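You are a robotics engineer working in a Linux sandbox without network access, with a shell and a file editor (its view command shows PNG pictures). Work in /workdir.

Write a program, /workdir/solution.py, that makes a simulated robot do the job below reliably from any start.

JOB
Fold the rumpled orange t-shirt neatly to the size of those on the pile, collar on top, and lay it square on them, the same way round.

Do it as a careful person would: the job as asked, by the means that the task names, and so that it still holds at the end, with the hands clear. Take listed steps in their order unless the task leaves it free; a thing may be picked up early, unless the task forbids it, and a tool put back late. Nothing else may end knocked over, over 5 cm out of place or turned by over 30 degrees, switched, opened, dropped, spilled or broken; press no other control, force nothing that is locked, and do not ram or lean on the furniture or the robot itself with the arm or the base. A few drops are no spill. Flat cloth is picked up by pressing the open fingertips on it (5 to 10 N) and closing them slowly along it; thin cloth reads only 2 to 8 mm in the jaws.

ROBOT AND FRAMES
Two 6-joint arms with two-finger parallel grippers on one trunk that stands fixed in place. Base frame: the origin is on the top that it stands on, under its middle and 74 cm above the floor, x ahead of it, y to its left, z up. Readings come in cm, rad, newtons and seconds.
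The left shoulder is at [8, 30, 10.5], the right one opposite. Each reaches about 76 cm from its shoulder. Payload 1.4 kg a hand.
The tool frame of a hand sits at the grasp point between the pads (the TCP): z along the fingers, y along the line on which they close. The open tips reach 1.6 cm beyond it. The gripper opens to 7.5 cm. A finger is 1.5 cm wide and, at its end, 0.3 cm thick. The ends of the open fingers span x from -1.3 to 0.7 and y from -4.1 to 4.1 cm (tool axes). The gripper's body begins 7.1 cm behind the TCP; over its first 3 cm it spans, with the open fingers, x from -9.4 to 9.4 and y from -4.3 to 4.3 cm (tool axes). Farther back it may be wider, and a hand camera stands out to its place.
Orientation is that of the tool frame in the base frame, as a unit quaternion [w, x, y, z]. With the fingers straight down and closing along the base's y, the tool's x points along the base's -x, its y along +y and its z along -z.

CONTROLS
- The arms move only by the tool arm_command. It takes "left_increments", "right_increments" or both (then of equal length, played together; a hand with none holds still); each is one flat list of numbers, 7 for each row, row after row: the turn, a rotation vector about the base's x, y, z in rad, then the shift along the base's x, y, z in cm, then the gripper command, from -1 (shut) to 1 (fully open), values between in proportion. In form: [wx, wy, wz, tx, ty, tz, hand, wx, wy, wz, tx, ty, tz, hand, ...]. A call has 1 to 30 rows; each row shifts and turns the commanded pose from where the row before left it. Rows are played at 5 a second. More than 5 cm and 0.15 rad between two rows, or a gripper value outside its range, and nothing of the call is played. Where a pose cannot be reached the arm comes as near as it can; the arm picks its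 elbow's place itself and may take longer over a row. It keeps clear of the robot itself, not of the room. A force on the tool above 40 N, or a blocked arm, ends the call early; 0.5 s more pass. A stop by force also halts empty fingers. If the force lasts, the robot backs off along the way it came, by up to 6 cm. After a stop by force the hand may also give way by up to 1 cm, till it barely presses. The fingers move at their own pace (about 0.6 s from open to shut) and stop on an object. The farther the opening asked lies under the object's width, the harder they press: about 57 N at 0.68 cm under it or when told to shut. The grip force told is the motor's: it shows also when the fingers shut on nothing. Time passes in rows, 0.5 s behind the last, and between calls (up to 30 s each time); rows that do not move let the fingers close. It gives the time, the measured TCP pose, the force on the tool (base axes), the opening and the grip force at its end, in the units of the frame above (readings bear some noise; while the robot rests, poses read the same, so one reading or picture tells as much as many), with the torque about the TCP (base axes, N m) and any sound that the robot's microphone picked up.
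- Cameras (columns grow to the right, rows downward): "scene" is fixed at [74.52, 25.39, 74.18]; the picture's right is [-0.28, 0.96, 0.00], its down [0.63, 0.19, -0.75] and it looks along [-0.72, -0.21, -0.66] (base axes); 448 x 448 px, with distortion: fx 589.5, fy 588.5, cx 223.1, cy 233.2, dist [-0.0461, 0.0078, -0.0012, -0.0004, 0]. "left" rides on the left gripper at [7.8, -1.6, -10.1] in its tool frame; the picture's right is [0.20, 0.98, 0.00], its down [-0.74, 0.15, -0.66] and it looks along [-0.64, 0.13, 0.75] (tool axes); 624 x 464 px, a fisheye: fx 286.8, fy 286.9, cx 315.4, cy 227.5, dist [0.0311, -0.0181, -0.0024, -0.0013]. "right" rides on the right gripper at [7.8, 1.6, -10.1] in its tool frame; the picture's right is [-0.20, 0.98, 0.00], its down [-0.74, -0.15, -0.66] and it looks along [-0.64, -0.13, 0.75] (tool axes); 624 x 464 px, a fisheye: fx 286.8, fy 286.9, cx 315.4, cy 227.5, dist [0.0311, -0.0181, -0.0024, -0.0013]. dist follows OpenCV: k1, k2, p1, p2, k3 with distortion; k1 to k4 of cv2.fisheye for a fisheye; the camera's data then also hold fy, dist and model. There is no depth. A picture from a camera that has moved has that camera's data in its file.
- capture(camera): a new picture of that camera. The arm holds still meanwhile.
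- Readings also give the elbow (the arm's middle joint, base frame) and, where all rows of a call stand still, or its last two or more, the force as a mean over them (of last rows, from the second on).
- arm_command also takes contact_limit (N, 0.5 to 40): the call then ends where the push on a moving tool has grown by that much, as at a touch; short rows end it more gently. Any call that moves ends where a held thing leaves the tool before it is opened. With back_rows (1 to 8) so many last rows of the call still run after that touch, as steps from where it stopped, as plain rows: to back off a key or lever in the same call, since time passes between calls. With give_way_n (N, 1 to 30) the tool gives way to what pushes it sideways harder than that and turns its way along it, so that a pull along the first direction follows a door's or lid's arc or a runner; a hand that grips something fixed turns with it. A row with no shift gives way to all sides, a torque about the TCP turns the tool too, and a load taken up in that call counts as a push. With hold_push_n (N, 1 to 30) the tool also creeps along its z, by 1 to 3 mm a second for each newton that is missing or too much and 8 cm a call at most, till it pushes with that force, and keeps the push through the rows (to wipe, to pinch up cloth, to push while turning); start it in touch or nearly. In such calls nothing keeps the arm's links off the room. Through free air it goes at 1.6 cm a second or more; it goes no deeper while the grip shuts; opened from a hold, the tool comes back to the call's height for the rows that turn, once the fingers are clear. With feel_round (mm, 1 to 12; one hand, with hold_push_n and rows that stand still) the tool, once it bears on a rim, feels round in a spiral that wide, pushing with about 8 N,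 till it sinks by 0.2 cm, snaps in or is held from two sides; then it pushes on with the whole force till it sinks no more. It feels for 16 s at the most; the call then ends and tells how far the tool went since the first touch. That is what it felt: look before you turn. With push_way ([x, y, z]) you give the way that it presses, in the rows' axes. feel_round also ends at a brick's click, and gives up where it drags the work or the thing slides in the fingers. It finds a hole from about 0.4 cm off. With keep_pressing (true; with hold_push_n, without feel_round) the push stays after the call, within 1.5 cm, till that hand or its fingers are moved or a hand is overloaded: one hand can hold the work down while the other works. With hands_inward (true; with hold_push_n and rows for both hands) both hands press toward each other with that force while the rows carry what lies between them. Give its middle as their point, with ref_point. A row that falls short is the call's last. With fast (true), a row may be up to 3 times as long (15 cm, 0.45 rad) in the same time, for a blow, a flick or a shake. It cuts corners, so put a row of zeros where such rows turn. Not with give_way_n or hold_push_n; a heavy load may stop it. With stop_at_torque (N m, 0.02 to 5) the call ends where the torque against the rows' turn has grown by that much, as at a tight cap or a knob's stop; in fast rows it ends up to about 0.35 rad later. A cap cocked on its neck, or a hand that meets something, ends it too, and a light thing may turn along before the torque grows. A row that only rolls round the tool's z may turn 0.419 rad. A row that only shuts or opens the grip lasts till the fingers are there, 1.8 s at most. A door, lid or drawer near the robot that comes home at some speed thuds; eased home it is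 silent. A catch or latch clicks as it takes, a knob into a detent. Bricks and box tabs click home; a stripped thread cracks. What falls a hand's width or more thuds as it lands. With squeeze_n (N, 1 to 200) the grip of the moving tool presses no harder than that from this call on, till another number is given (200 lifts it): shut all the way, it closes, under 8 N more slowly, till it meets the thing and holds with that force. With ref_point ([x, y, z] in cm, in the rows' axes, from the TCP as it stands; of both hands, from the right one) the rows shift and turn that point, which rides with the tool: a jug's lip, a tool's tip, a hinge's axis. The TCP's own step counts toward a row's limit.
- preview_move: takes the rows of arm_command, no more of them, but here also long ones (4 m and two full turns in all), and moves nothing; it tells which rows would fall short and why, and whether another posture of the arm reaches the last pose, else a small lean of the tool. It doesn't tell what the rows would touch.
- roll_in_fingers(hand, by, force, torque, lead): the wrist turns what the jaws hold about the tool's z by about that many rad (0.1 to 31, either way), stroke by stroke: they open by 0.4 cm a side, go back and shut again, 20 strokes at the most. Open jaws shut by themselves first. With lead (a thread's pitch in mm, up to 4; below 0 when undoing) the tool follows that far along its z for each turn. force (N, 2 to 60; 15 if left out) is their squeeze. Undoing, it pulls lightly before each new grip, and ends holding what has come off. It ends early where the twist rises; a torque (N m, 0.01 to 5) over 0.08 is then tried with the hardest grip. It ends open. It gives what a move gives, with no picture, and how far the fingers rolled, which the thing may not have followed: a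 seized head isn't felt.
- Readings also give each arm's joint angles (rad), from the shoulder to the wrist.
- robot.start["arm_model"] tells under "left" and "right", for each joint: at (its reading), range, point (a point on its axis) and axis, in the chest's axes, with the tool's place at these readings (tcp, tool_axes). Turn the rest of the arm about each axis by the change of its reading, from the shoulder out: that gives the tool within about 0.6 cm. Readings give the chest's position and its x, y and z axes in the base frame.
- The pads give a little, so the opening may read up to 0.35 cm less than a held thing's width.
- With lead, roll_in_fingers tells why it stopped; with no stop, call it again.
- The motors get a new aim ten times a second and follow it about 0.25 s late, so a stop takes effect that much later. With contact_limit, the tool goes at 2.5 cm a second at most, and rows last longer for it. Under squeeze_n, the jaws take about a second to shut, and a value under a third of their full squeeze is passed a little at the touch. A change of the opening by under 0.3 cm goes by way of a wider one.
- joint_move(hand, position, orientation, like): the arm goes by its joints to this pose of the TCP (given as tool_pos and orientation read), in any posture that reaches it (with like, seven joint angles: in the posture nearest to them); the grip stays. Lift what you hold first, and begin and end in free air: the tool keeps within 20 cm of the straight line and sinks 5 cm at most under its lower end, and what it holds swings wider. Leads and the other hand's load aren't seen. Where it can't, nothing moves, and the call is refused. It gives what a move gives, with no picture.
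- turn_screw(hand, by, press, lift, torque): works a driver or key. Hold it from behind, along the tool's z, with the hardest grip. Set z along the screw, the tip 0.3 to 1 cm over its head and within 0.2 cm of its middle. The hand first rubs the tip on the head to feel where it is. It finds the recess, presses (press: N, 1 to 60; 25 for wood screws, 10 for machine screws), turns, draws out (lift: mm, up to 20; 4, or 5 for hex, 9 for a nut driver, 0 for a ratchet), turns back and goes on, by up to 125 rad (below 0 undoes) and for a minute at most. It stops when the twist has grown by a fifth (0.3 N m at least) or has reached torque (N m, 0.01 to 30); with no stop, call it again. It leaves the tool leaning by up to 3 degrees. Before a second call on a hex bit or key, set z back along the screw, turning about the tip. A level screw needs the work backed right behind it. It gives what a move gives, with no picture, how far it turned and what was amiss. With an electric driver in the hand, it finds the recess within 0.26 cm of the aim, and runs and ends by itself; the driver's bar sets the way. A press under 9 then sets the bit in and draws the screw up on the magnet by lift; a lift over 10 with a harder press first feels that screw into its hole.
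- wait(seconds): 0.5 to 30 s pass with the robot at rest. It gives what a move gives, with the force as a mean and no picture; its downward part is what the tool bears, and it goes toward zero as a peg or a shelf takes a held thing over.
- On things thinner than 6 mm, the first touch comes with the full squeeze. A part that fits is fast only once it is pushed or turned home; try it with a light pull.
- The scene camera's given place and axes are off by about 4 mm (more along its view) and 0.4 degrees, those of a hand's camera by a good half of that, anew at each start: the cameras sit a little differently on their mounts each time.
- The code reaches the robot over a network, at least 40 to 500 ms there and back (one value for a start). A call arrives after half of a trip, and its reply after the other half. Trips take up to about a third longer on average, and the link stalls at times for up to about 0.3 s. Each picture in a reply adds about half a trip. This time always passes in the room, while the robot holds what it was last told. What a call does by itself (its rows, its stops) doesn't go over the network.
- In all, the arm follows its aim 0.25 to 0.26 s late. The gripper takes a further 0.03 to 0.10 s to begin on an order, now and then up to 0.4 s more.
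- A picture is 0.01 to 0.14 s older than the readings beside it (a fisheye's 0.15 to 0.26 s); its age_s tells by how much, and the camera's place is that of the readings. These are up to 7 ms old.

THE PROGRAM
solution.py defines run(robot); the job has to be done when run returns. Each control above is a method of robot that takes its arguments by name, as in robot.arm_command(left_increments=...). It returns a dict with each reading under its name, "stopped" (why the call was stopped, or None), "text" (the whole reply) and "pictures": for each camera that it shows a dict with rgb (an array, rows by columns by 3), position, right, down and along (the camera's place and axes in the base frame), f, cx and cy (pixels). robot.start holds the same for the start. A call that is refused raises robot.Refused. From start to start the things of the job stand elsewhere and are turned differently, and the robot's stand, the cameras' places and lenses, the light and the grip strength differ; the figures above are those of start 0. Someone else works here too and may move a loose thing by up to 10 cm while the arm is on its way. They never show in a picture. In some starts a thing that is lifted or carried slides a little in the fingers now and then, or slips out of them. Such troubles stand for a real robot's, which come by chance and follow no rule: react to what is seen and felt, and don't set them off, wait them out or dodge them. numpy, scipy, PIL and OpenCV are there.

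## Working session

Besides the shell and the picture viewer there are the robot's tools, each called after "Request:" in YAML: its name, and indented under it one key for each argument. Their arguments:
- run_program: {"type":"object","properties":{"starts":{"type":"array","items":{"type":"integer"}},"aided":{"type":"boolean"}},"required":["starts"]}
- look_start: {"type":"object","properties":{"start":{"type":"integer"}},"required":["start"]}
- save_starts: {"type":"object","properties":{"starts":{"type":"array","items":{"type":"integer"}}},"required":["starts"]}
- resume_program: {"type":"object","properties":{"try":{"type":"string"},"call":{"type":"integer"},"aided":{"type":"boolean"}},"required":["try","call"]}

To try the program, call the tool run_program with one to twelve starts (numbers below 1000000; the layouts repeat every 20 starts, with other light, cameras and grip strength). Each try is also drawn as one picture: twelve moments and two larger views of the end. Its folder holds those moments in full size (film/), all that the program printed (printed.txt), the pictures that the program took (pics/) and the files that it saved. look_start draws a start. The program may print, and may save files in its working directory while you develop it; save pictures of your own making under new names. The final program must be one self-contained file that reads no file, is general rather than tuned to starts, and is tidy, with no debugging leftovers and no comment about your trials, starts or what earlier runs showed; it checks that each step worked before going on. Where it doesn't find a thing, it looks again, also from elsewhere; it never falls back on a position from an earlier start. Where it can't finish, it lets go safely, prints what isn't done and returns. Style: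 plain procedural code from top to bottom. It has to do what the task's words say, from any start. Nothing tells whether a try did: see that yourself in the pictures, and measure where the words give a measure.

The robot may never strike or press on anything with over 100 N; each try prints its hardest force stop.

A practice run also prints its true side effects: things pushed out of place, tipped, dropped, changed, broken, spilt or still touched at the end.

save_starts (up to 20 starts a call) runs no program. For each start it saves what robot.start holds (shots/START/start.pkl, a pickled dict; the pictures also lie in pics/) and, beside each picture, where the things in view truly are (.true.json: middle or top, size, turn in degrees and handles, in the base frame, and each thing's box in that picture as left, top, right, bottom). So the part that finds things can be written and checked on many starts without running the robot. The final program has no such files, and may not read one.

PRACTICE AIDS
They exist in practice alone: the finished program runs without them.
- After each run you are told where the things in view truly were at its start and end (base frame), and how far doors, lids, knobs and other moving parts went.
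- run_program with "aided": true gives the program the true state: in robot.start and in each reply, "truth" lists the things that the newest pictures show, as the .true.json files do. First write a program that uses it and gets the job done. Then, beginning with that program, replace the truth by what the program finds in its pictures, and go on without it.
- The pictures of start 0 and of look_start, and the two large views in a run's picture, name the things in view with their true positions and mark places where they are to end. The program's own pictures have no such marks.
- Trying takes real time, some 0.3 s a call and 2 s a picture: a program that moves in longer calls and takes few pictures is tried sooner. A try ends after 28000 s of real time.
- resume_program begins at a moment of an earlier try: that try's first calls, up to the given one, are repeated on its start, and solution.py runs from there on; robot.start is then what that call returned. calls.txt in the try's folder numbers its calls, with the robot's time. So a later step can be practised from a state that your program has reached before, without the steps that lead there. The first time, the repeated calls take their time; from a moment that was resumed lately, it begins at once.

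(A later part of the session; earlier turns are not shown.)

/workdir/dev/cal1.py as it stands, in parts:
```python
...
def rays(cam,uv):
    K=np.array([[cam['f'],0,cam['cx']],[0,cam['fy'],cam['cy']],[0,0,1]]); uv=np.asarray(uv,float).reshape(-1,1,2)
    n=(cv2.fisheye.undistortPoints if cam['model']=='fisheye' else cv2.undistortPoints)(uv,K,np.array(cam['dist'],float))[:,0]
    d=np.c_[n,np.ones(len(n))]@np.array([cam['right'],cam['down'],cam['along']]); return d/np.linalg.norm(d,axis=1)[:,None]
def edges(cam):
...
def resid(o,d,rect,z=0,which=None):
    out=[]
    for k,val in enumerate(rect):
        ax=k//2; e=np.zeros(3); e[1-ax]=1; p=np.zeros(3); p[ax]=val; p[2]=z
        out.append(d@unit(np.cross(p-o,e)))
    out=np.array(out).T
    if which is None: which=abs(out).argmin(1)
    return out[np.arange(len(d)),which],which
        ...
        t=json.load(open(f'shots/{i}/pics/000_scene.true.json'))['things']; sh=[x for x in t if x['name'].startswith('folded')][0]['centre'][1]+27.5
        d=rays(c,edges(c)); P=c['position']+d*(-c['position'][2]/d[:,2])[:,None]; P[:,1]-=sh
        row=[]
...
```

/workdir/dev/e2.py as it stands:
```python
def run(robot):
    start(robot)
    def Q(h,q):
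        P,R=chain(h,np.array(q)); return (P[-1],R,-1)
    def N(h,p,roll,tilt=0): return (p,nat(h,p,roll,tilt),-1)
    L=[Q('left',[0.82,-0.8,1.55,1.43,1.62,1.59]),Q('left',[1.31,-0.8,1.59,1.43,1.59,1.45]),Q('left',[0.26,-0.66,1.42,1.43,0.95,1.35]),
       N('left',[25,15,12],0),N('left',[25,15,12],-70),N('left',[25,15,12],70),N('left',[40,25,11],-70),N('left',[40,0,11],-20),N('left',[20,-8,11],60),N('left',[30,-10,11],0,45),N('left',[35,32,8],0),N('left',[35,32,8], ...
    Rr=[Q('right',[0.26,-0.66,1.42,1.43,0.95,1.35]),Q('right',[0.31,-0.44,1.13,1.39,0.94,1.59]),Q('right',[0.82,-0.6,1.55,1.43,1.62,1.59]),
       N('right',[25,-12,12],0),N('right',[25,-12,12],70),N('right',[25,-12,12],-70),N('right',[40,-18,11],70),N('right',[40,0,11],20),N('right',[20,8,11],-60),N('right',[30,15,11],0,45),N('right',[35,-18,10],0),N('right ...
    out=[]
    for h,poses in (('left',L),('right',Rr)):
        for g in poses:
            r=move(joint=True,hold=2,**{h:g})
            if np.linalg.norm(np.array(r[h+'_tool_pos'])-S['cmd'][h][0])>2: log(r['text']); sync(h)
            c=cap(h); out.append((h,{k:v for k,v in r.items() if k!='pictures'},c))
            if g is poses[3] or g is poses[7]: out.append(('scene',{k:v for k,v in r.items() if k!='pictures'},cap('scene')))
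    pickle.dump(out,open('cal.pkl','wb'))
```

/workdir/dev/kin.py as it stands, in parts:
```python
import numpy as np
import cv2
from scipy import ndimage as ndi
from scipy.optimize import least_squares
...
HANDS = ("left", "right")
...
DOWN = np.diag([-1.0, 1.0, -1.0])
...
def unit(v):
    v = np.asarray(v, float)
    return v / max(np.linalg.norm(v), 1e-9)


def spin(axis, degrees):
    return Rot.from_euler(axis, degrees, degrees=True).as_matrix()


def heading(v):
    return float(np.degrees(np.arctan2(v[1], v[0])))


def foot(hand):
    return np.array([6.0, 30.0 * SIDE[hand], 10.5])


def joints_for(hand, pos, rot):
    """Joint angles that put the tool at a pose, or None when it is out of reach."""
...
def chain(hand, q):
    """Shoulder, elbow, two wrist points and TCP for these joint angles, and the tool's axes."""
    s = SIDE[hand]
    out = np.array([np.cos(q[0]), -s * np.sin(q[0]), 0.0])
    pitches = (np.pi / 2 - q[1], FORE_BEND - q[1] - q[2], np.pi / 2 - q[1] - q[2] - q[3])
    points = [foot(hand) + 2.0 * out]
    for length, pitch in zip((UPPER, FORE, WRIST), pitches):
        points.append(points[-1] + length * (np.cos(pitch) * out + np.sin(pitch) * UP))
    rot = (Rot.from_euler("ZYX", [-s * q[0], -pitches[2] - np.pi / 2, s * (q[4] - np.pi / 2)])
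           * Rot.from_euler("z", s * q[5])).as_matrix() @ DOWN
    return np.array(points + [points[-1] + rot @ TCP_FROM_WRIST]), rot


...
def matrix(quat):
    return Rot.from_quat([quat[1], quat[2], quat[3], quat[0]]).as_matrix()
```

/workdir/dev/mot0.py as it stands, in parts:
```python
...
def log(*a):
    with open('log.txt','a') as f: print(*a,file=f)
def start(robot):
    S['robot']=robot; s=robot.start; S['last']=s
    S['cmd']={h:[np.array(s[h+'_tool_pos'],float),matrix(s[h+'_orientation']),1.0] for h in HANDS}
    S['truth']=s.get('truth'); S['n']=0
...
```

```bash
cd /workdir; cat > dev/cal2.py <<'E'
from cal1 import *
D={}
for st,sh in ((2,-5),(7,0),(13,0),(4,0)):
    rect=np.array([-5,43,-16+sh,42+sh]); data=pickle.load(open(f'runs/006_start{st}/cal.pkl','rb'))
    for h in HANDS:
        V=[]
        for hh,r,c in data:
            if hh!=h: continue
            d=rays(c,edges(c)); tcp=np.array(r[h+'_tool_pos']); R=matrix(r[h+'_orientation'])
            V.append((d,c['position'],tcp,R,joints_for(h,tcp,R)))
        D[st,h]=(rect,V)
pickle.dump(D,open('/tmp/cal.pkl','wb'))
for (st,h),(rect,V) in D.items():
    if st not in (7,13): continue
    print(st,h)
    for d,o,tcp,R,q in V:
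        x=np.zeros(6)
        def pose(x):
            M=Rot.from_rotvec(x[:3]).as_matrix(); return tcp+x[3:]+M@(o-tcp),d@M.T
        for sc in (0.05,0.02,0.005,0.002):
            w=resid(*pose(x),rect)[1]
            x=least_squares(lambda x:np.r_[resid(*pose(x),rect,0,w)[0]/sc,x[:3]/.1,x[3:]/1.],x,loss='cauchy').x
        e,w=resid(*pose(x),rect); ok=abs(e)<.006
        print(' q',q,'n',np.bincount(w[ok],minlength=4),'rot(tool)',np.degrees(R.T@x[:3]).round(1),'t',x[3:],'rms',(e[ok].std()*287).round(2))
E
python3 dev/cal2.py
```

```text
7 left
 q [ 0.77 -0.79  1.54  1.43  1.58  1.55] n [ 0 84 20 48] rot(tool) [-0.8  1.5  1.1] t [-0.92 -0.03 -0.92] rms 0.08
 q [ 1.31 -0.8   1.59  1.42  1.59  1.46] n [32 63 56 35] rot(tool) [-1.2  1.3  1.1] t [-0.67  0.58 -1.04] rms 0.11
 q [ 0.26 -0.67  1.43  1.43  0.96  1.35] n [ 0 82 54 53] rot(tool) [-0.   1.6  0.4] t [-0.95 -0.29 -0.49] rms 0.08
 q [0.67 0.04 1.79 1.3  1.56 0.01] n [ 0 88 62 30] rot(tool) [ 2.1  1.3 -0.4] t [-0.18  0.26 -0.22] rms 0.08
 q [ 0.82 -0.03  1.88  1.3   1.57 -1.05] n [48 98 42  0] rot(tool) [ 2.3 -1.1 -0.3] t [-0.05  0.48 -0.47] rms 0.13
 q [ 0.51 -0.04  1.89  1.3   1.57  1.06] n [ 5 75 11 63] rot(tool) [21.7 -7.2 22.4] t [-25.15   7.3    2.22] rms 0.34
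 q [ 0.26  0.32  1.5   1.31  1.57 -1.1 ] n [ 3 65 56  0] rot(tool) [ 2.1 -1.5 -0.1] t [-0.18  0.12 -0.03] rms 0.12
 q [ 0.75  0.79  0.77  1.4   1.57 -0.32] n [ 0 86 68  0] rot(tool) [ 0.7  2.4 -0.6] t [-0.17  0.1  -0.19] rms 0.1
 q [1.12 0.62 1.1  1.41 1.57 0.95] n [  1  29 100  12] rot(tool) [51.8 27.  37.4] t [14.85 40.94 -0.94] rms 0.29
 q [1.03 0.25 1.76 0.37 1.57 0.  ] n [ 0 69 98  0] rot(tool) [-0.2  2.3  0.7] t [-0.08  0.26 -1.35] rms 0.09
 q [-0.07  0.25  1.73  1.16  1.57 -0.  ] n [  0 110   0  80] rot(tool) [2.8 0.9 0.1] t [-0.03 -0.22 -0.17] rms 0.08
 q [-0.21  0.11  1.89  1.15  1.57  1.42] n [ 1 79  0 91] rot(tool) [49.6 34.  30.3] t [-32.83   6.15  -0.14] rms 0.17
 q [-0.07  0.24  1.73  1.16  1.57  0.01] n [  0 106   0  80] rot(tool) [ 2.7  1.1 -0.3] t [-0.03 -0.14 -0.12] rms 0.1
7 right
 q [ 0.28 -0.66  1.42  1.43  0.97  1.36] n [ 0 69 68  8] rot(tool) [-0.7 -0.9 -0.6] t [-0.43 -0.16  0.65] rms 0.11
 q [ 0.31 -0.45  1.14  1.4   0.95  1.58] n [ 0 69 65 26] rot(tool) [-1.  -0.9 -0.9] t [-0.83 -0.19  0.66] rms 0.09
 q [ 0.66 -0.56  1.48  1.42  1.54  1.59] n [ 0 59 78  0] rot(tool) [-0.3 -0.3 -0.5] t [ 0.    0.17 -0.02] rms 0.09
 q [0.75 0.1  1.71 1.3  1.57 0.01] n [ 0 55 78 43] rot(tool) [ 0.3 -0.4 -0.1] t [-0.24 -0.04  0.14] rms 0.1
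 q [ 0.9   0.04  1.81  1.29  1.56 -1.07] n [ 35  98 154  14] rot(tool) [ 0.2  0.4 -0.1] t [-0.1  -0.39  0.15] rms 0.1
 q [0.61 0.03 1.82 1.29 1.58 1.07] n [ 0 73 87  0] rot(tool) [-0.4 -1.2 -0.5] t [ 0.04  0.25 -0.06] rms 0.09
 q [ 0.44  0.4   1.4   1.33  1.56 -1.11] n [ 11  13 104   6] rot(tool) [ 3.9 -5.8  1.7] t [-1.33 -1.19 -0.18] rms 0.42
 q [ 0.74  0.76  0.82  1.37  1.57 -0.33] n [  0 107   0  53] rot(tool) [ 0.3 -0.  -0.3] t [-0.23 -0.01 -0.12] rms 0.1
 q [1.12 0.61 1.11 1.39 1.57 0.95] n [ 0 72 66 42] rot(tool) [ 0.4 -0.8 -0.2] t [-0.08  0.12 -0.13] rms 0.08
 q [1.08 0.42 1.55 0.42 1.58 0.01] n [ 0 20  0 84] rot(tool) [-0.3  0.2 -1. ] t [-0.18 -0.02 -0.43] rms 0.1
 q [ 0.39  0.33  1.56  1.25  1.57 -0.  ] n [ 0 96 70  0] rot(tool) [-0.2 -0.1 -0.5] t [0.01 0.19 0.05] rms 0.1
 q [0.26 0.19 1.73 1.24 1.58 1.43] n [  0  43 123   0] rot(tool) [-1.2 -0.8 -0.6] t [ 0.1   0.2  -0.01] rms 0.09
 q [0.39 0.32 1.56 1.26 1.57 0.01] n [ 0 96 71  0] rot(tool) [-0.5  0.2 -0.3] t [0.04 0.02 0.22] rms 0.09
13 left
 q [ 0.86 -0.79  1.54  1.43  1.64  1.59] n [ 3 86  5 48] rot(tool) [ 4.4 -1.8 -3.6] t [-12.    -7.29  14.62] rms 0.22
 q [ 1.28 -0.79  1.58  1.45  1.57  1.44] n [ 0 71 54 32] rot(tool) [ 8.7 -2.8 -1.2] t [ 0.08 -1.66  1.97] rms 0.11
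 q [ 0.25 -0.66  1.42  1.43  0.96  1.36] n [13 81  3 45] rot(tool) [14.9  5.5 17.9] t [-21.68   5.69  -1.73] rms 0.26
 q [0.66 0.04 1.78 1.31 1.56 0.01] n [ 0 93 58 19] rot(tool) [-2.1 -3.7  1.7] t [ 0.42 -0.71 -0.59] rms 0.09
 q [ 0.83 -0.03  1.87  1.3   1.57 -1.05] n [21 98 44  0] rot(tool) [-4.  -1.9  3. ] t [-2.97  8.54  3.86] rms 0.4
 q [ 0.52 -0.04  1.88  1.3   1.57  1.06] n [ 3 76  5 72] rot(tool) [-3.1 -3.6 -2.5] t [-10.58 -25.48  10.61] rms 0.21
 q [ 0.27  0.33  1.5   1.32  1.58 -1.09] n [ 2 61 24  0] rot(tool) [5.9 6.1 1.3] t [ 2.56 -1.02 -0.03] rms 0.45
 q [ 0.75  0.77  0.78  1.4   1.57 -0.32] n [ 0 75 68  0] rot(tool) [-2.4 -3.1  2.1] t [ 0.14 -0.08  0.17] rms 0.08
 q [1.12 0.61 1.1  1.4  1.57 0.95] n [10 74 87  9] rot(tool) [ -4.1 -17.1  -2.5] t [-43.04   0.89   6.2 ] rms 0.22
 q [1.03 0.26 1.75 0.38 1.56 0.01] n [ 0 58 83  0] rot(tool) [ 1.4 -3.1  2.4] t [ 0.03 -0.44  0.89] rms 0.21
 q [-0.06  0.26  1.72  1.15  1.58  0.01] n [  0 114   0  76] rot(tool) [-2.8 -2.8  1.3] t [ 0.06 -0.1  -0.03] rms 0.09
 q [-0.21  0.1   1.9   1.15  1.57  1.42] n [  8  73   0 101] rot(tool) [ 3.5 -1.9  2.2] t [-0.66  0.55 -0.34] rms 0.1
 q [-0.08  0.24  1.74  1.16  1.57  0.01] n [  0 109   0  78] rot(tool) [-3.  -2.6  0.7] t [ 0.05 -0.02  0.04] rms 0.1
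13 right
 q [ 0.29 -0.66  1.42  1.42  0.99  1.37] n [ 1 70 72  6] rot(tool) [ 9.9  3.4 10.4] t [-0.3  -0.41 25.86] rms 0.25
 q [ 0.33 -0.45  1.14  1.39  0.96  1.6 ] n [12 71 67  0] rot(tool) [ 6.6 -0.3  6.9] t [ 0.09  0.54 16.25] rms 0.22
 q [ 0.75 -0.57  1.49  1.42  1.55  1.6 ] n [ 0 61 82  0] rot(tool) [ 2.9 -1.1  0.4] t [-0.02 -0.61  0.03] rms 0.11
 q [0.73 0.18 1.56 1.43 1.52 0.03] n [ 0 54 79 40] rot(tool) [1.3 2.2 0.2] t [ 0.34 -0.85  0.1 ] rms 0.11
 q [ 0.91  0.04  1.83  1.29  1.58 -1.07] n [ 32  98 152   1] rot(tool) [-1.6  2.2  0.3] t [ 0.57 -0.99  0.07] rms 0.11
 q [0.61 0.03 1.83 1.29 1.57 1.05] n [ 0 70 90  0] rot(tool) [ 2.6 -0.1 -0. ] t [-0.03 -0.59  0.14] rms 0.1
 q [ 0.46  0.4   1.41  1.33  1.58 -1.1 ] n [  5   7 105   3] rot(tool) [ 5.6 -8.1  4.4] t [ -7.23 -10.18  10.8 ] rms 0.35
 q [ 0.76  0.79  0.77  1.41  1.58 -0.32] n [  0 109   0  50] rot(tool) [0.7 3.4 0.3] t [ 0.11 -0.08  0.04] rms 0.12
 q [1.12 0.63 1.1  1.41 1.57 0.94] n [ 0 82 76 31] rot(tool) [3.2 0.5 0.3] t [ 0.67 -1.13 -0.26] rms 0.13
 q [1.08 0.43 1.52 0.45 1.58 0.  ] n [  0 105   0  77] rot(tool) [2.4 3.5 0.2] t [-0.08 -0.12 -0.9 ] rms 0.11
 q [ 0.4   0.36  1.54  1.27  1.57 -0.01] n [ 0 88 72  2] rot(tool) [-22.4  17.2  -9. ] t [ 5.07 -3.34  0.01] rms 0.12
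 q [0.24 0.2  1.73 1.23 1.56 1.41] n [  0  42 127   0] rot(tool) [ 2.  -1.  -0.2] t [-0.22 -0.24 -0.03] rms 0.09
 q [ 0.39  0.34  1.54  1.27  1.57 -0.  ] n [ 0 91 74  0] rot(tool) [0.5 2.8 0.1] t [ 0.21 -0.7   0.32] rms 0.11
```

```bash
cd /workdir; cat > dev/cal3.py <<'E'
from cal1 import *
D=pickle.load(open('/tmp/cal.pkl','rb'))
for (st,h),(rect,V) in D.items():
    def pose(x,v,y=np.zeros(6)):
        d,o,tcp,R,q=v; P,R2=chain(h,q+x[:6]+y); M=R2@Rot.from_rotvec(x[6:9]).as_matrix()@R.T
        return P[-1]+R2@(R.T@(o-tcp)+x[9:12]),d@M.T
    x=np.zeros(12); pri=np.r_[[.02]*3,[.05]*3,[.005]*3,[.25]*3]
    for sc in (0.08,0.05,0.03,0.02,0.01,0.01):
        EW=[resid(*pose(x,v),rect) for v in V]; wt=[1/(1+(e/sc)**2) for e,w in EW]
        x=least_squares(lambda x:np.concatenate([resid(*pose(x,v),rect,0,w)[0]*k/.05 for v,(e,w),k in zip(V,EW,wt)]+[x/pri]),x).x
    print(st,h,'dq',np.degrees(x[:6]),'mount',np.degrees(x[6:9]),x[9:])
    Y=[];T=[];T0=[]
    for v in V:
        y=np.zeros(6)
        for sc in (0.02,0.01,.004,.002):
            e,w=resid(*pose(x,v,y),rect); k=1/(1+(e/sc)**2)
            y=least_squares(lambda y:np.r_[resid(*pose(x,v,y),rect,0,w)[0]*k/.004,y/.006],y).x
        Y.append(np.degrees(y)); T.append(chain(h,v[4]+x[:6]+y)[0][-1]-chain(h,v[4]+x[:6])[0][-1]);T0.append(chain(h,v[4]+x[:6])[0][-1]-v[2])
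    print('   per-view dq std',np.std(Y,0),'tcp resid',np.std(T,0),'tcp err max',abs(np.array(T0)).max(0),'home',T0[-1])
E
python3 dev/cal3.py
```

```text
2 left dq [-0.1   1.81 -1.3   0.78  0.64  0.34] mount [-0.07 -0.19  0.05] [-0.04 -0.2  -0.21]
   per-view dq std [0.16 0.25 0.15 0.26 0.31 0.29] tcp resid [0.11 0.18 0.18] tcp err max [0.76 0.44 0.79] home [ 0.21  0.23 -0.33]
2 right dq [ 0.21  0.5   0.1  -0.94  0.77  1.52] mount [-0.24 -0.19 -0.05] [ 0.02  0.22 -0.17]
   per-view dq std [0.19 0.22 0.23 0.16 0.17 0.21] tcp resid [0.19 0.11 0.14] tcp err max [0.66 0.39 0.46] home [ 0.31  0.14 -0.36]
7 left dq [-1.02  1.92 -0.8   0.61 -2.27 -0.35] mount [-0.15 -0.05 -0.01] [-0.12  0.07 -0.05]
   per-view dq std [0.22 0.2  0.22 0.18 0.35 0.32] tcp resid [0.1  0.24 0.19] tcp err max [0.51 0.66 1.15] home [ 0.06 -0.11 -0.56]
7 right dq [-0.09  0.27 -0.25  0.05  0.35 -0.09] mount [-0.13 -0.07 -0.08] [ 0.21  0.31 -0.19]
   per-view dq std [0.17 0.17 0.14 0.09 0.16 0.12] tcp resid [0.1  0.1  0.11] tcp err max [0.22 0.13 0.1 ] home [ 0.14 -0.11 -0.04]
13 left dq [ 1.04 -1.15  0.69 -2.14  1.82 -1.06] mount [0.08 0.19 0.03] [ 0.11 -0.09  0.31]
   per-view dq std [0.55 0.17 0.24 0.46 0.47 0.64] tcp resid [0.23 0.26 0.23] tcp err max [0.69 0.65 0.96] home [0.61 0.12 0.16]
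13 right dq [-0.09  0.84 -1.02  2.52  1.37  0.69] mount [ 0.1   0.03 -0.01] [ 0.16  0.09 -0.27]
   per-view dq std [0.24 0.19 0.2  0.27 0.19 0.15] tcp resid [0.17 0.15 0.19] tcp err max [0.42 0.83 0.59] home [-0.41 -0.59  0.16]
4 left dq [-0.73  0.41 -0.11 -0.68 -0.79  4.17] mount [ 0.14 -0.01 -0.06] [ 0.08  0.05 -0.13]
   per-view dq std [0.49 0.31 0.38 0.34 0.32 0.56] tcp resid [0.23 0.21 0.25] tcp err max [0.66 0.54 0.53] home [ 0.35 -0.15 -0.19]
4 right dq [-0.17 -0.28 -0.44  3.5   1.23  2.21] mount [0.29 0.13 0.05] [ 0.2  -0.09 -0.12]
   per-view dq std [0.31 0.31 0.31 0.19 0.38 0.29] tcp resid [0.22 0.21 0.29] tcp err max [1.14 1.34 0.69] home [-1.08 -0.74  0.57]
```

```bash
cd /workdir; cat > dev/col.py <<'E'
from cal1 import *
H=np.zeros((600,1200,3),'u1'); ims=[]
for i in range(20):
    d=pickle.load(open(f'shots/{i}/start.pkl','rb')); row=''
    for n in ('scene','left','right'):
        im=cv2.GaussianBlur(d['pictures'][n]['rgb'].astype('f4'),(0,0),1)+2
        r,g,b=im.transpose(2,0,1); a=np.log(r/g); c=np.log(g/b)
        mat=(a<-.2)&(g>25)&(c>-0.1); cl=(a>.55)&(r>60); wood=(a>.15)&(a<.5)&(c>.3)&(r>90)
        f=lambda m:'%5.2f %5.2f %3d'%(np.median(a[m]),np.median(c[m]),np.median(g[m])) if m.sum()>200 else '       -       '
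        row+=f' | {f(mat)}; {f(cl)}; {f(wood)}'
        if n=='right' and i in (2,5,14,15) or n=='scene' and i in (2,5,14,15): ims.append(cv2.resize(cv2.applyColorMap(np.clip((a+.6)*150,0,255).astype('u1'),cv2.COLORMAP_TURBO),(440,380)))
    print(i,row)
cv2.imwrite('pics/t.png',np.vstack([np.hstack(ims[0::2]),np.hstack(ims[1::2])]))
E
python3 dev/col.py
```

```text
0  | -0.29  0.27  91;  0.61  0.65  94;  0.32  0.43 104 | -0.33  0.21 100;  0.59  0.64  76;  0.27  0.33 108 | -0.35  0.21 114;  0.60  0.77  96;  0.28  0.35 101
1  | -0.33  0.22 100;  0.59  0.64  92;  0.28  0.36 109 | -0.34  0.20 101;  0.57  0.61  86;  0.27  0.34 105 | -0.39  0.16 101;  0.58  0.72  87;  0.26  0.33  86
2  | -0.25  0.29  85;  0.66  0.69  78;  0.34  0.39 101 | -0.33  0.24  91;        -       ;  0.27  0.35 101 | -0.33  0.22 120;  0.61  0.78  94;  0.28  0.34 111
3  | -0.39  0.17  77;  0.56  0.62  77;  0.24  0.34  96 | -0.36  0.17 101;        -       ;  0.26  0.32 117 | -0.38  0.18 115;  0.58  0.73  97;  0.26  0.33  96
4  | -0.25  0.30 110;  0.62  0.69 104;  0.33  0.40 128 | -0.28  0.26 121;        -       ;  0.30  0.37 117 | -0.28  0.25 130;  0.64  0.80 111;  0.33  0.37 112
5  | -0.37  0.18 126;  0.62  0.68  57;  0.25  0.35 141 | -0.32  0.23 126;        -       ;  0.27  0.34 129 | -0.35  0.24 127;  0.59  0.79  98;  0.27  0.36 108
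6  | -0.28  0.27 115;  0.61  0.69 102;  0.32  0.41 122 | -0.29  0.28 112;        -       ;  0.30  0.38 118 | -0.30  0.28 117;  0.64  0.84  95;  0.32  0.38 101
7  | -0.31  0.23  87;  0.61  0.64  85;  0.30  0.38  95 | -0.33  0.21  97;  0.57  0.62  97;  0.27  0.35 127 | -0.37  0.18 101;  0.60  0.74  86;  0.28  0.33  86
8  | -0.37  0.27  94;  0.56  0.71  80;  0.23  0.43 119 | -0.34  0.27 133;        -       ;  0.26  0.38 130 | -0.35  0.25 145;  0.59  0.81 111;  0.26  0.37 123
9  | -0.29  0.26  96;  0.61  0.70  93;  0.31  0.38  89 | -0.39  0.20  93;        -       ;  0.23  0.33  99 | -0.33  0.25 112;  0.61  0.81  94;  0.29  0.36 100
10  | -0.42  0.15  92;  0.60  0.66  45;  0.40  0.35 101 | -0.38  0.17 113;        -       ;  0.24  0.32 102 | -0.39  0.17 125;  0.56  0.71 101;  0.25  0.33 112
11  | -0.37  0.15  90;  0.57  0.57  85;  0.27  0.33 100 | -0.36  0.16 103;        -       ;  0.27  0.33  97 | -0.35  0.16 111;  0.60  0.70  92;  0.30  0.33  89
12  | -0.34  0.30 103;  0.58  0.75  89;  0.25  0.42  98 | -0.26  0.31  99;  0.63  0.72  88;  0.32  0.42 102 | -0.44  0.22 102;  0.55  0.84  70;  0.19  0.36  91
13  | -0.31  0.22  89;  0.61  0.65  90;  0.30  0.38 100 | -0.31  0.25 111;        -       ;  0.27  0.36 113 | -0.33  0.22 102;  0.63  0.79  91;  0.30  0.35  92
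14  | -0.24  0.29 121;  0.63  0.66 105;  0.34  0.39 133 | -0.29  0.31 115;        -       ;  0.28  0.40 127 | -0.33  0.26 125;  0.62  0.84  94;  0.27  0.37 115
15  | -0.40  0.11  79;  0.56  0.54  69;  0.27  0.32  97 | -0.36  0.15 101;        -       ;  0.26  0.32  93 | -0.29  0.20 103;  0.67  0.75  81;  0.34  0.34  91
16  | -0.36  0.23  99;  0.56  0.67  91;  0.25  0.40 117 | -0.34  0.28 119;        -       ;  0.24  0.37 122 | -0.35  0.27 133;  0.58  0.83 109;  0.25  0.38 116
17  | -0.33  0.25 122;  0.57  0.66 120;  0.27  0.41 135 | -0.35  0.27 115;        -       ;  0.23  0.36 124 | -0.36  0.25 134;  0.59  0.82 101;  0.25  0.36 120
18  | -0.32  0.24  94;  0.59  0.68  84;  0.29  0.38  98 | -0.32  0.23  90;        -       ;  0.27  0.34 116 | -0.34  0.23 101;  0.62  0.81  76;  0.28  0.35  93
19  | -0.38  0.21 101;  0.59  0.68  57;  0.24  0.37 116 | -0.35  0.20  96;        -       ;  0.27  0.33 100 | -0.31  0.25 116;  0.63  0.81  99;  0.31  0.37 105
```

View /workdir/pics/t.png

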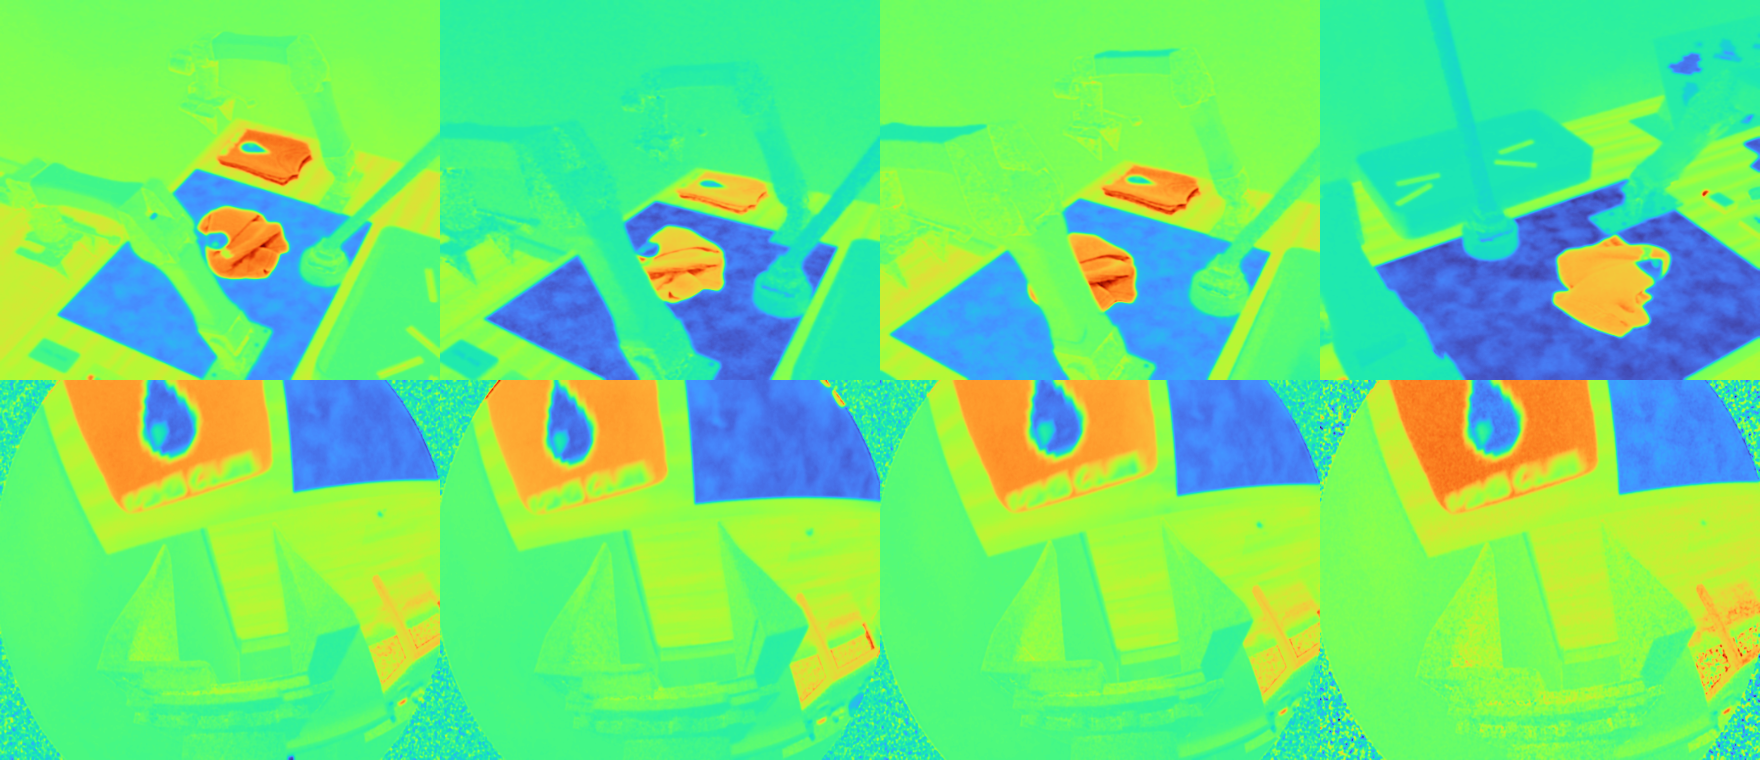

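```bash
cd /workdir; python3 - <<'E'
s=open('dev/kin.py').read()
s=s.replace("import numpy as np\nimport cv2\n","from types import SimpleNamespace\n\nimport cv2\nimport numpy as np\n")
s=s.replace('''    return Rot.from_euler(axis, degrees, degrees=True).as_matrix()
''','''    c, s = np.cos(np.radians(degrees)), np.sin(np.radians(degrees))
    return np.array({"x": [[1, 0, 0], [0, c, -s], [0, s, c]], "y": [[c, 0, s], [0, 1, 0], [-s, 0, c]],
                     "z": [[c, -s, 0], [s, c, 0], [0, 0, 1]]}[axis])
''')
s=s.replace('''    rot = (Rot.from_euler("ZYX", [-s * q[0], -pitches[2] - np.pi / 2, s * (q[4] - np.pi / 2)])
           * Rot.from_euler("z", s * q[5])).as_matrix() @ DOWN
''','''    yaw, pitch, sway, roll = np.degrees([-s * q[0], -pitches[2] - np.pi / 2, s * (q[4] - np.pi / 2), s * q[5]])
    rot = spin("z", yaw) @ spin("y", pitch) @ spin("x", sway) @ spin("z", roll) @ DOWN
''')
s=s.replace('''def foot(hand):''','''def toward(degrees):
    return np.array([np.cos(np.radians(degrees)), np.sin(np.radians(degrees))])


def wrap(degrees):
    return (degrees + 180.0) % 360.0 - 180.0


def at(xy, z):
    return np.array([xy[0], xy[1], z], float)


def foot(hand):''')
open('dev/kin.py','w').write(s)
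E
cat > dev/see.py <<'E'


# ---------------------------------------------------------------- cameras

SCALE = 5.0
CORNER = np.array([-10.0, -56.0])
GRID = CORNER + np.stack(np.mgrid[0:300, 0:560], -1) / SCALE
JOINT_DOUBT = np.array([0.02, 0.025, 0.02, 0.05, 0.05, 0.05])
MOUNT_DOUBT = np.array([0.004, 0.004, 0.004, 0.2, 0.2, 0.2])
JOINT_PLAY = 0.005


def pixel(xy):
    """Row and column of table points in the top view."""
    return (np.asarray(xy, float)[..., :2] - CORNER) * SCALE


def sample(image, xy, order=1):
    return ndi.map_coordinates(np.asarray(image, np.float32), np.moveaxis(pixel(np.atleast_2d(xy)), -1, 0),
                               order=order, mode="nearest")


def disc(radius):
    return cv2.getStructuringElement(cv2.MORPH_ELLIPSE, (2 * int(round(radius * SCALE)) + 1,) * 2)


def morph(mask, how, radius):
    return cv2.morphologyEx(mask.astype(np.uint8), how, disc(radius)) > 0


def rays(picture, pixels):
    """Viewing directions of pixels, in the camera's own axes."""
    lens = np.array([[picture["f"], 0, picture["cx"]], [0, picture["fy"], picture["cy"]], [0, 0, 1.0]])
    undistort = cv2.fisheye.undistortPoints if picture["model"] == "fisheye" else cv2.undistortPoints
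    flat = undistort(np.array(pixels, float).reshape(-1, 1, 2), lens, np.array(picture["dist"], float))[:, 0]
    ways = np.c_[flat, np.ones(len(flat))]
    return ways / np.linalg.norm(ways, axis=1, keepdims=True)


def project(view, points):
    """Columns and rows at which a view shows points; far outside where it cannot show them."""
    picture, k = view.picture, view.picture["dist"]
    x, y, z = np.moveaxis((points - view.origin) @ view.axes, -1, 0)
    if picture["model"] == "fisheye":
        r = np.hypot(x, y) + 1e-9
        angle = np.arctan2(r, z)
        gain = angle * np.polyval([k[3], k[2], k[1], k[0], 1], angle * angle) / r
        a, b, seen = x * gain, y * gain, angle < 1.05
    else:
        x, y = x / np.maximum(z, 1), y / np.maximum(z, 1)
        r2 = x * x + y * y
        gain = np.polyval([k[4], k[1], k[0], 1], r2)
        a = x * gain + 2 * k[2] * x * y + k[3] * (r2 + 2 * x * x)
        b = y * gain + k[2] * (r2 + 2 * y * y) + 2 * k[3] * x * y
        seen = r2 < 1
    return (np.where(seen, picture["f"] * a + picture["cx"], -99).astype(np.float32),
            np.where(seen, picture["fy"] * b + picture["cy"], -99).astype(np.float32))


def tones(rgb):
    """Red against green and blue against green, which hardly change with the light, and the brightness."""
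    r, g, b = np.moveaxis(cv2.GaussianBlur(np.asarray(rgb, np.float32), (0, 0), 0.8) + 2, -1, 0)
    return np.log(r / g), np.log(b / g), r, g


def colours(rgb, mat_tone):
    """Masks of the mat, the wood, the orange cloth and its blue print, judged against the mat's colour."""
    red, blue, r, g = tones(rgb)
    red, blue = red - mat_tone[0], blue - mat_tone[1]
    return SimpleNamespace(mat=(red < 0.2) & (red > -0.25) & (abs(blue) < 0.16) & (g > 18),
                           wood=(red > 0.45) & (red < 0.75) & (blue < 0) & (r > 60),
                           orange=(red > 0.78) & (blue < -0.2) & (r > 28),
                           blue=(blue > 0.42) & (red < 0.35) & (g > 25), red=red)


def mat_lines(picture, kinds):
    """Straight borders between mat and wood: the outward normal of each one's viewing plane, and its end rays."""
    red = tones(picture["rgb"])[2]
    mat = cv2.morphologyEx(kinds.mat.astype(np.uint8), cv2.MORPH_OPEN, np.ones((3, 3)))
    steps = np.arange(-3, 4.1, 0.5)
    edge, beyond = np.zeros((0, 2)), np.zeros((0, 2))
    for contour in cv2.findContours(mat, cv2.RETR_EXTERNAL, cv2.CHAIN_APPROX_NONE)[0]:
        if len(contour) < 100:
            continue
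        border = contour[:, 0].astype(float)
        run = np.roll(border, -4, 0) - np.roll(border, 4, 0)
        out = np.c_[-run[:, 1], run[:, 0]] / (np.linalg.norm(run, axis=1, keepdims=True) + 1e-9)
        across = np.moveaxis(border[:, None] + out[:, None] * steps[:, None], -1, 0)[::-1]
        profile = ndi.map_coordinates(red, across, order=1)
        dark, rise = profile[:, :1], profile[:, -3:].max(1, keepdims=True) - profile[:, :1]
        offset = steps[-1] + 0.25 - 0.5 * np.clip((profile - dark) / (rise + 1e-6), 0, 1).sum(1, keepdims=True)
        good = (ndi.map_coordinates(kinds.wood, across[:, :, -1], order=0) > 0) & (rise[:, 0] > 25)
        good &= np.hypot(border[:, 0] - picture["cx"], border[:, 1] - picture["cy"]) < 1.04 * picture["f"]
        edge = np.vstack([edge, (border + out * offset)[good][::2]])
        beyond = np.vstack([beyond, (border + out * 5)[good][::2]])
    if len(edge) < 25:
        return []
    edge, beyond, lines = rays(picture, edge), rays(picture, beyond), []
    chance = np.random.default_rng(0)
    while len(edge) >= 25 and len(lines) < 4:
        normals = np.cross(*edge[chance.integers(len(edge), size=(2, 300))])
        normals = normals[np.linalg.norm(normals, axis=1) > 0.03]
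        near = abs(normals @ edge.T) < np.linalg.norm(normals, axis=1, keepdims=True) * 0.6 / picture["f"]
        if not len(near) or near.sum(1).max() < 25:
            break
        on = near[near.sum(1).argmax()]
        _, run, normal = np.linalg.svd(edge[on], full_matrices=False)[2]
        ends = edge[on][[(edge[on] @ run).argmin(), (edge[on] @ run).argmax()]]
        lines.append((normal * np.sign((beyond[on] @ normal).sum()), ends - np.outer(ends @ normal, normal)))
        rest = abs(edge @ normal) > 2.5 / picture["f"]
        edge, beyond = edge[rest], beyond[rest]
    return lines


def make_view(name, picture, reading):
    """A picture with its camera's pose as the robot reads it, and the mat's borders in it."""
    red, blue, _, g = tones(picture["rgb"])
    green = (red < -0.15) & (blue < -0.03) & (g > 30)
    mat_tone = (np.median(red[green]), np.median(blue[green])) if green.sum() > 1500 else (-0.33, -0.23)
    view = SimpleNamespace(name=name, picture=picture, mat_tone=mat_tone, lines=[],
                           origin=np.array(picture["position"], float),
                           axes=np.array([picture["right"], picture["down"], picture["along"]], float).T)
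    pos, rot = np.zeros(3), np.eye(3)
    if name in HANDS:
        pos, rot = np.array(reading[name + "_tool_pos"]), matrix(reading[name + "_orientation"])
        view.joints = joints_for(name, pos, rot)
    view.mount = (rot.T @ (view.origin - pos), rot.T @ view.axes)
    for normal, ends in mat_lines(picture, colours(picture["rgb"], mat_tone)):
        facing = heading(view.axes @ normal)
        if abs(wrap(4 * facing)) < 80:
            view.lines.append((int(round(facing / 90)) % 4, ends))
    return view


def camera_pose(view, errors, play):
    """Where a view's camera truly was, given the errors of joints and mount and this view's own play."""
    pos, rot = np.zeros(3), np.eye(3)
    if view.name in HANDS:
        points, rot = chain(view.name, view.joints + errors[:6] + play)
        pos = points[-1]
    return pos + rot @ (view.mount[0] + errors[9:]), rot @ view.mount[1] @ cv2.Rodrigues(errors[6:9].copy())[0]


def line_misses(view, errors, play, mat):
    """By how much, in units of their precision, a view's borders miss the mat's four sides."""
    origin, axes = camera_pose(view, errors, play)
    misses = [np.zeros(0)]
    for side, ends in view.lines:
        out = toward(mat[4] + 90 * side)
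        misses.append(ends @ axes.T @ unit(at(out * origin[2], mat[side] - out @ origin[:2])) / 0.0012)
    return np.concatenate(misses)


def soften(misses, limit):
    return np.sign(misses) * limit * np.sqrt(np.log1p((misses / limit) ** 2))


def calibrate(cell, views):
    """Finds the joints' offsets, the cameras' mounts and the mat's sides that fit all views together."""
    names = HANDS + ("scene",)
    doubt = np.r_[JOINT_DOUBT, MOUNT_DOUBT, JOINT_DOUBT, MOUNT_DOUBT, JOINT_DOUBT, 1.7 * MOUNT_DOUBT,
                  [60.0] * 4, 5.0, [JOINT_PLAY] * (6 * len(views))]
    pattern = np.zeros((sum(2 * len(view.lines) + 3 for view in views), len(doubt)))
    row = 0
    for i, view in enumerate(views):
        first = 12 * names.index(view.name)
        pattern[row:row + 2 * len(view.lines) + 3, np.r_[first:first + 12, 36:41, 41 + 6 * i:47 + 6 * i]] = 1
        row += 2 * len(view.lines) + 3

    def misses(scaled, limit):
        x, out = scaled * doubt, []
        for view, play in zip(views, x[41:].reshape(-1, 6)):
            errors = x[:36].reshape(3, 12)[names.index(view.name)]
            drift = np.zeros(3)
            if view.name in HANDS:
                drift = chain(view.name, view.joints + errors[:6])[0][-1] - chain(view.name, view.joints)[0][-1]
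            out += [soften(line_misses(view, errors, play, x[36:41]), limit) * min(1, 10 / limit), drift / 1.5]
        return np.concatenate(out + [scaled])

    scaled = np.zeros(len(doubt))
    scaled[36:40] = 0.4
    for limit in (300, 30, 8, 3):
        scaled = least_squares(misses, scaled, args=(limit,), max_nfev=20,
                               jac_sparsity=np.vstack([pattern, np.eye(len(doubt))]), x_scale="jac",
                               tr_options={"atol": 1e-10, "btol": 1e-10, "maxiter": 1000}).x
    x = scaled * doubt
    cell.errors, cell.mat = dict(zip(names, x[:36].reshape(3, 12))), x[36:41]


def register(cell, view):
    """Corrects a view's pose by the calibration and by the mat's borders that it shows."""
    errors, play = cell.errors[view.name], np.zeros(6)
    if view.name in HANDS and view.lines:
        for limit in (12, 3):
            play = JOINT_PLAY * least_squares(
                lambda x: np.r_[soften(line_misses(view, errors, JOINT_PLAY * x, cell.mat), limit) * 3 / limit, x],
                play / JOINT_PLAY, max_nfev=12).x
    view.origin, view.axes = camera_pose(view, errors, play)
    view.play = play
    return view


def from_above(view, height):
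    """The view as it would look from straight above if all it shows lay at this height."""
    points = np.dstack([GRID, np.full(GRID.shape[:2], height)])
    rgb = cv2.remap(np.ascontiguousarray(view.picture["rgb"]), *project(view, points), cv2.INTER_LINEAR)
    top = colours(rgb, view.mat_tone)
    top.rgb = rgb
    top.seen = morph(rgb.any(2), cv2.MORPH_ERODE, 0.4)
    top.sharp = view.picture["f"] * (view.origin[2] - height) / ((points - view.origin) ** 2).sum(2)
    return top
E
cat > dev/cal4.py <<'E'
exec(open('dev/kin.py').read()+open('dev/see.py').read())
import pickle,time
np.set_printoptions(precision=2,suppress=True,linewidth=200)
for st in (2,7,13,4):
    data=pickle.load(open(f'runs/006_start{st}/cal.pkl','rb'))
    t=time.time();V=[make_view(h,c,r) for h,r,c in data];t1=time.time()
    for sel in (range(len(V)),[0,2,5,8,9,10,12, 15,20,23,25,27]):
        cell=SimpleNamespace(); t1=time.time(); calibrate(cell,[V[i] for i in sel]); print(st,round(time.time()-t1,1),cell.mat,[np.degrees(cell.errors[h][:6]) for h in HANDS])
    print('  ',[ (len(v.lines),float(abs(line_misses(register(cell,v),cell.errors[v.name],v.play,cell.mat)).max().round(1))) for v in V])
    if st==13:
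        ims=[from_above(V[i],0.5).rgb[30:230,200:420,::-1] for i in (0,2,3,5,6,9,15,20)]
        cv2.imwrite('pics/t.png',cv2.resize(np.vstack([np.hstack(ims[:4]),np.hstack(ims[4:])]),None,fx=2,fy=2))
E
python3 dev/cal4.py
```

```text
2 3.2 [43.11 36.96  4.76 20.99  0.58] [array([-0.7 ,  0.29, -0.3 ,  0.94,  0.48, -0.22]), array([ 0.82,  0.04,  0.11, -1.2 ,  0.84,  1.23])]
2 1.6 [43.07 37.04  4.83 20.96  0.27] [array([-0.37,  0.31, -0.46,  1.11,  0.71, -0.13]), array([ 0.7 ,  0.02,  0.18, -1.12,  1.01,  1.52])]
   [(2, 0.3), (4, 1.3), (3, 1.5), (3, 0.4), (4, 0.4), (3, 0.2), (2, 0.5), (2, 0.6), (2, 0.2), (4, 0.4), (3, 0.3), (2, 1.0), (2, 0.2), (2, 0.7), (2, 0.6), (2, 0.3), (3, 2.2), (2, 0.2), (3, 1.0), (4, 0.4), (3, 0.5), (2, 0.1), (4, 1.3), (2, 0.3), (4, 0.4), (3, 0.5), (2, 0.4), (2, 0.4), (2, 0.2), (2, 0.6)]
7 3.6 [42.83 42.05  5.12 16.05  0.46] [array([-1.42, -0.02,  0.21,  1.24, -2.48, -1.16]), array([ 0.55,  0.  ,  0.21, -0.4 ,  0.49, -0.15])]
7 2.1 [42.92 42.18  5.24 16.01  0.23] [array([-1.39, -0.24,  0.36,  1.24, -2.41, -1.31]), array([ 0.34, -0.04, -0.03, -0.05,  0.64, -0.07])]
   [(3, 1.0), (4, 1.8), (3, 0.9), (3, 0.5), (3, 0.7), (3, 0.3), (2, 0.6), (2, 1.2), (2, 0.1), (2, 0.2), (2, 0.1), (2, 0.5), (2, 0.4), (2, 1.7), (2, 0.6), (2, 0.3), (3, 1.8), (2, 0.2), (3, 0.5), (3, 0.8), (3, 0.4), (2, 0.3), (3, 0.4), (2, 0.0), (3, 0.8), (3, 0.4), (2, 0.6), (2, 0.3), (2, 0.3), (2, 0.5)]
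13 6.4 [43.3  42.6   4.93 15.69 -1.43] [array([ 2.33, -1.28,  1.73, -4.66,  2.44, -0.9 ]), array([-1.23,  0.76, -0.87,  2.45,  1.07,  0.3 ])]
13 2.8 [43.34 42.44  5.39 15.91 -1.21] [array([ 2.08, -1.33,  1.37, -4.  ,  1.35, -1.62]), array([-1.47,  0.5 , -0.71,  2.59,  1.16, -0.14])]
   [(3, 45.8), (3, 36.9), (3, 6.8), (2, 0.5), (2, 1.1), (3, 3.1), (2, 2.3), (2, 0.8), (2, 0.7), (2, 1.1), (2, 0.2), (2, 0.9), (2, 0.5), (2, 2.0), (2, 0.5), (2, 0.4), (3, 0.9), (2, 0.3), (3, 0.4), (3, 4.1), (3, 0.6), (2, 0.5), (1, 0.2), (2, 0.7), (3, 4.1), (4, 825.9), (2, 0.2), (2, 0.2), (2, 0.6), (2, 0.1)]
4 6.7 [42.75 41.84  5.26 15.95 -1.14] [array([ 0.76, -0.91,  0.84, -1.48, -1.  ,  3.93]), array([-1.39,  0.49,  0.04,  3.25,  1.08,  1.97])]
4 2.6 [42.97 41.89  5.33 16.2  -1.12] [array([ 0.76, -0.8 ,  0.26, -0.95, -1.16,  3.86]), array([-1.82, -0.01,  0.46,  3.28,  1.42,  1.57])]
   [(3, 0.9), (4, 1.7), (3, 1.8), (3, 0.7), (4, 0.8), (3, 0.9), (3, 810.8), (2, 0.7), (2, 0.7), (4, 0.8), (2, 0.7), (2, 0.5), (2, 0.2), (2, 0.1), (2, 0.2), (2, 1.2), (3, 3.2), (2, 1.0), (3, 0.9), (4, 0.8), (3, 1.0), (2, 0.2), (3, 0.8), (2, 0.1), (4, 0.8), (4, 773.0), (2, 0.4), (2, 0.2), (2, 0.4), (2, 0.2)]
```

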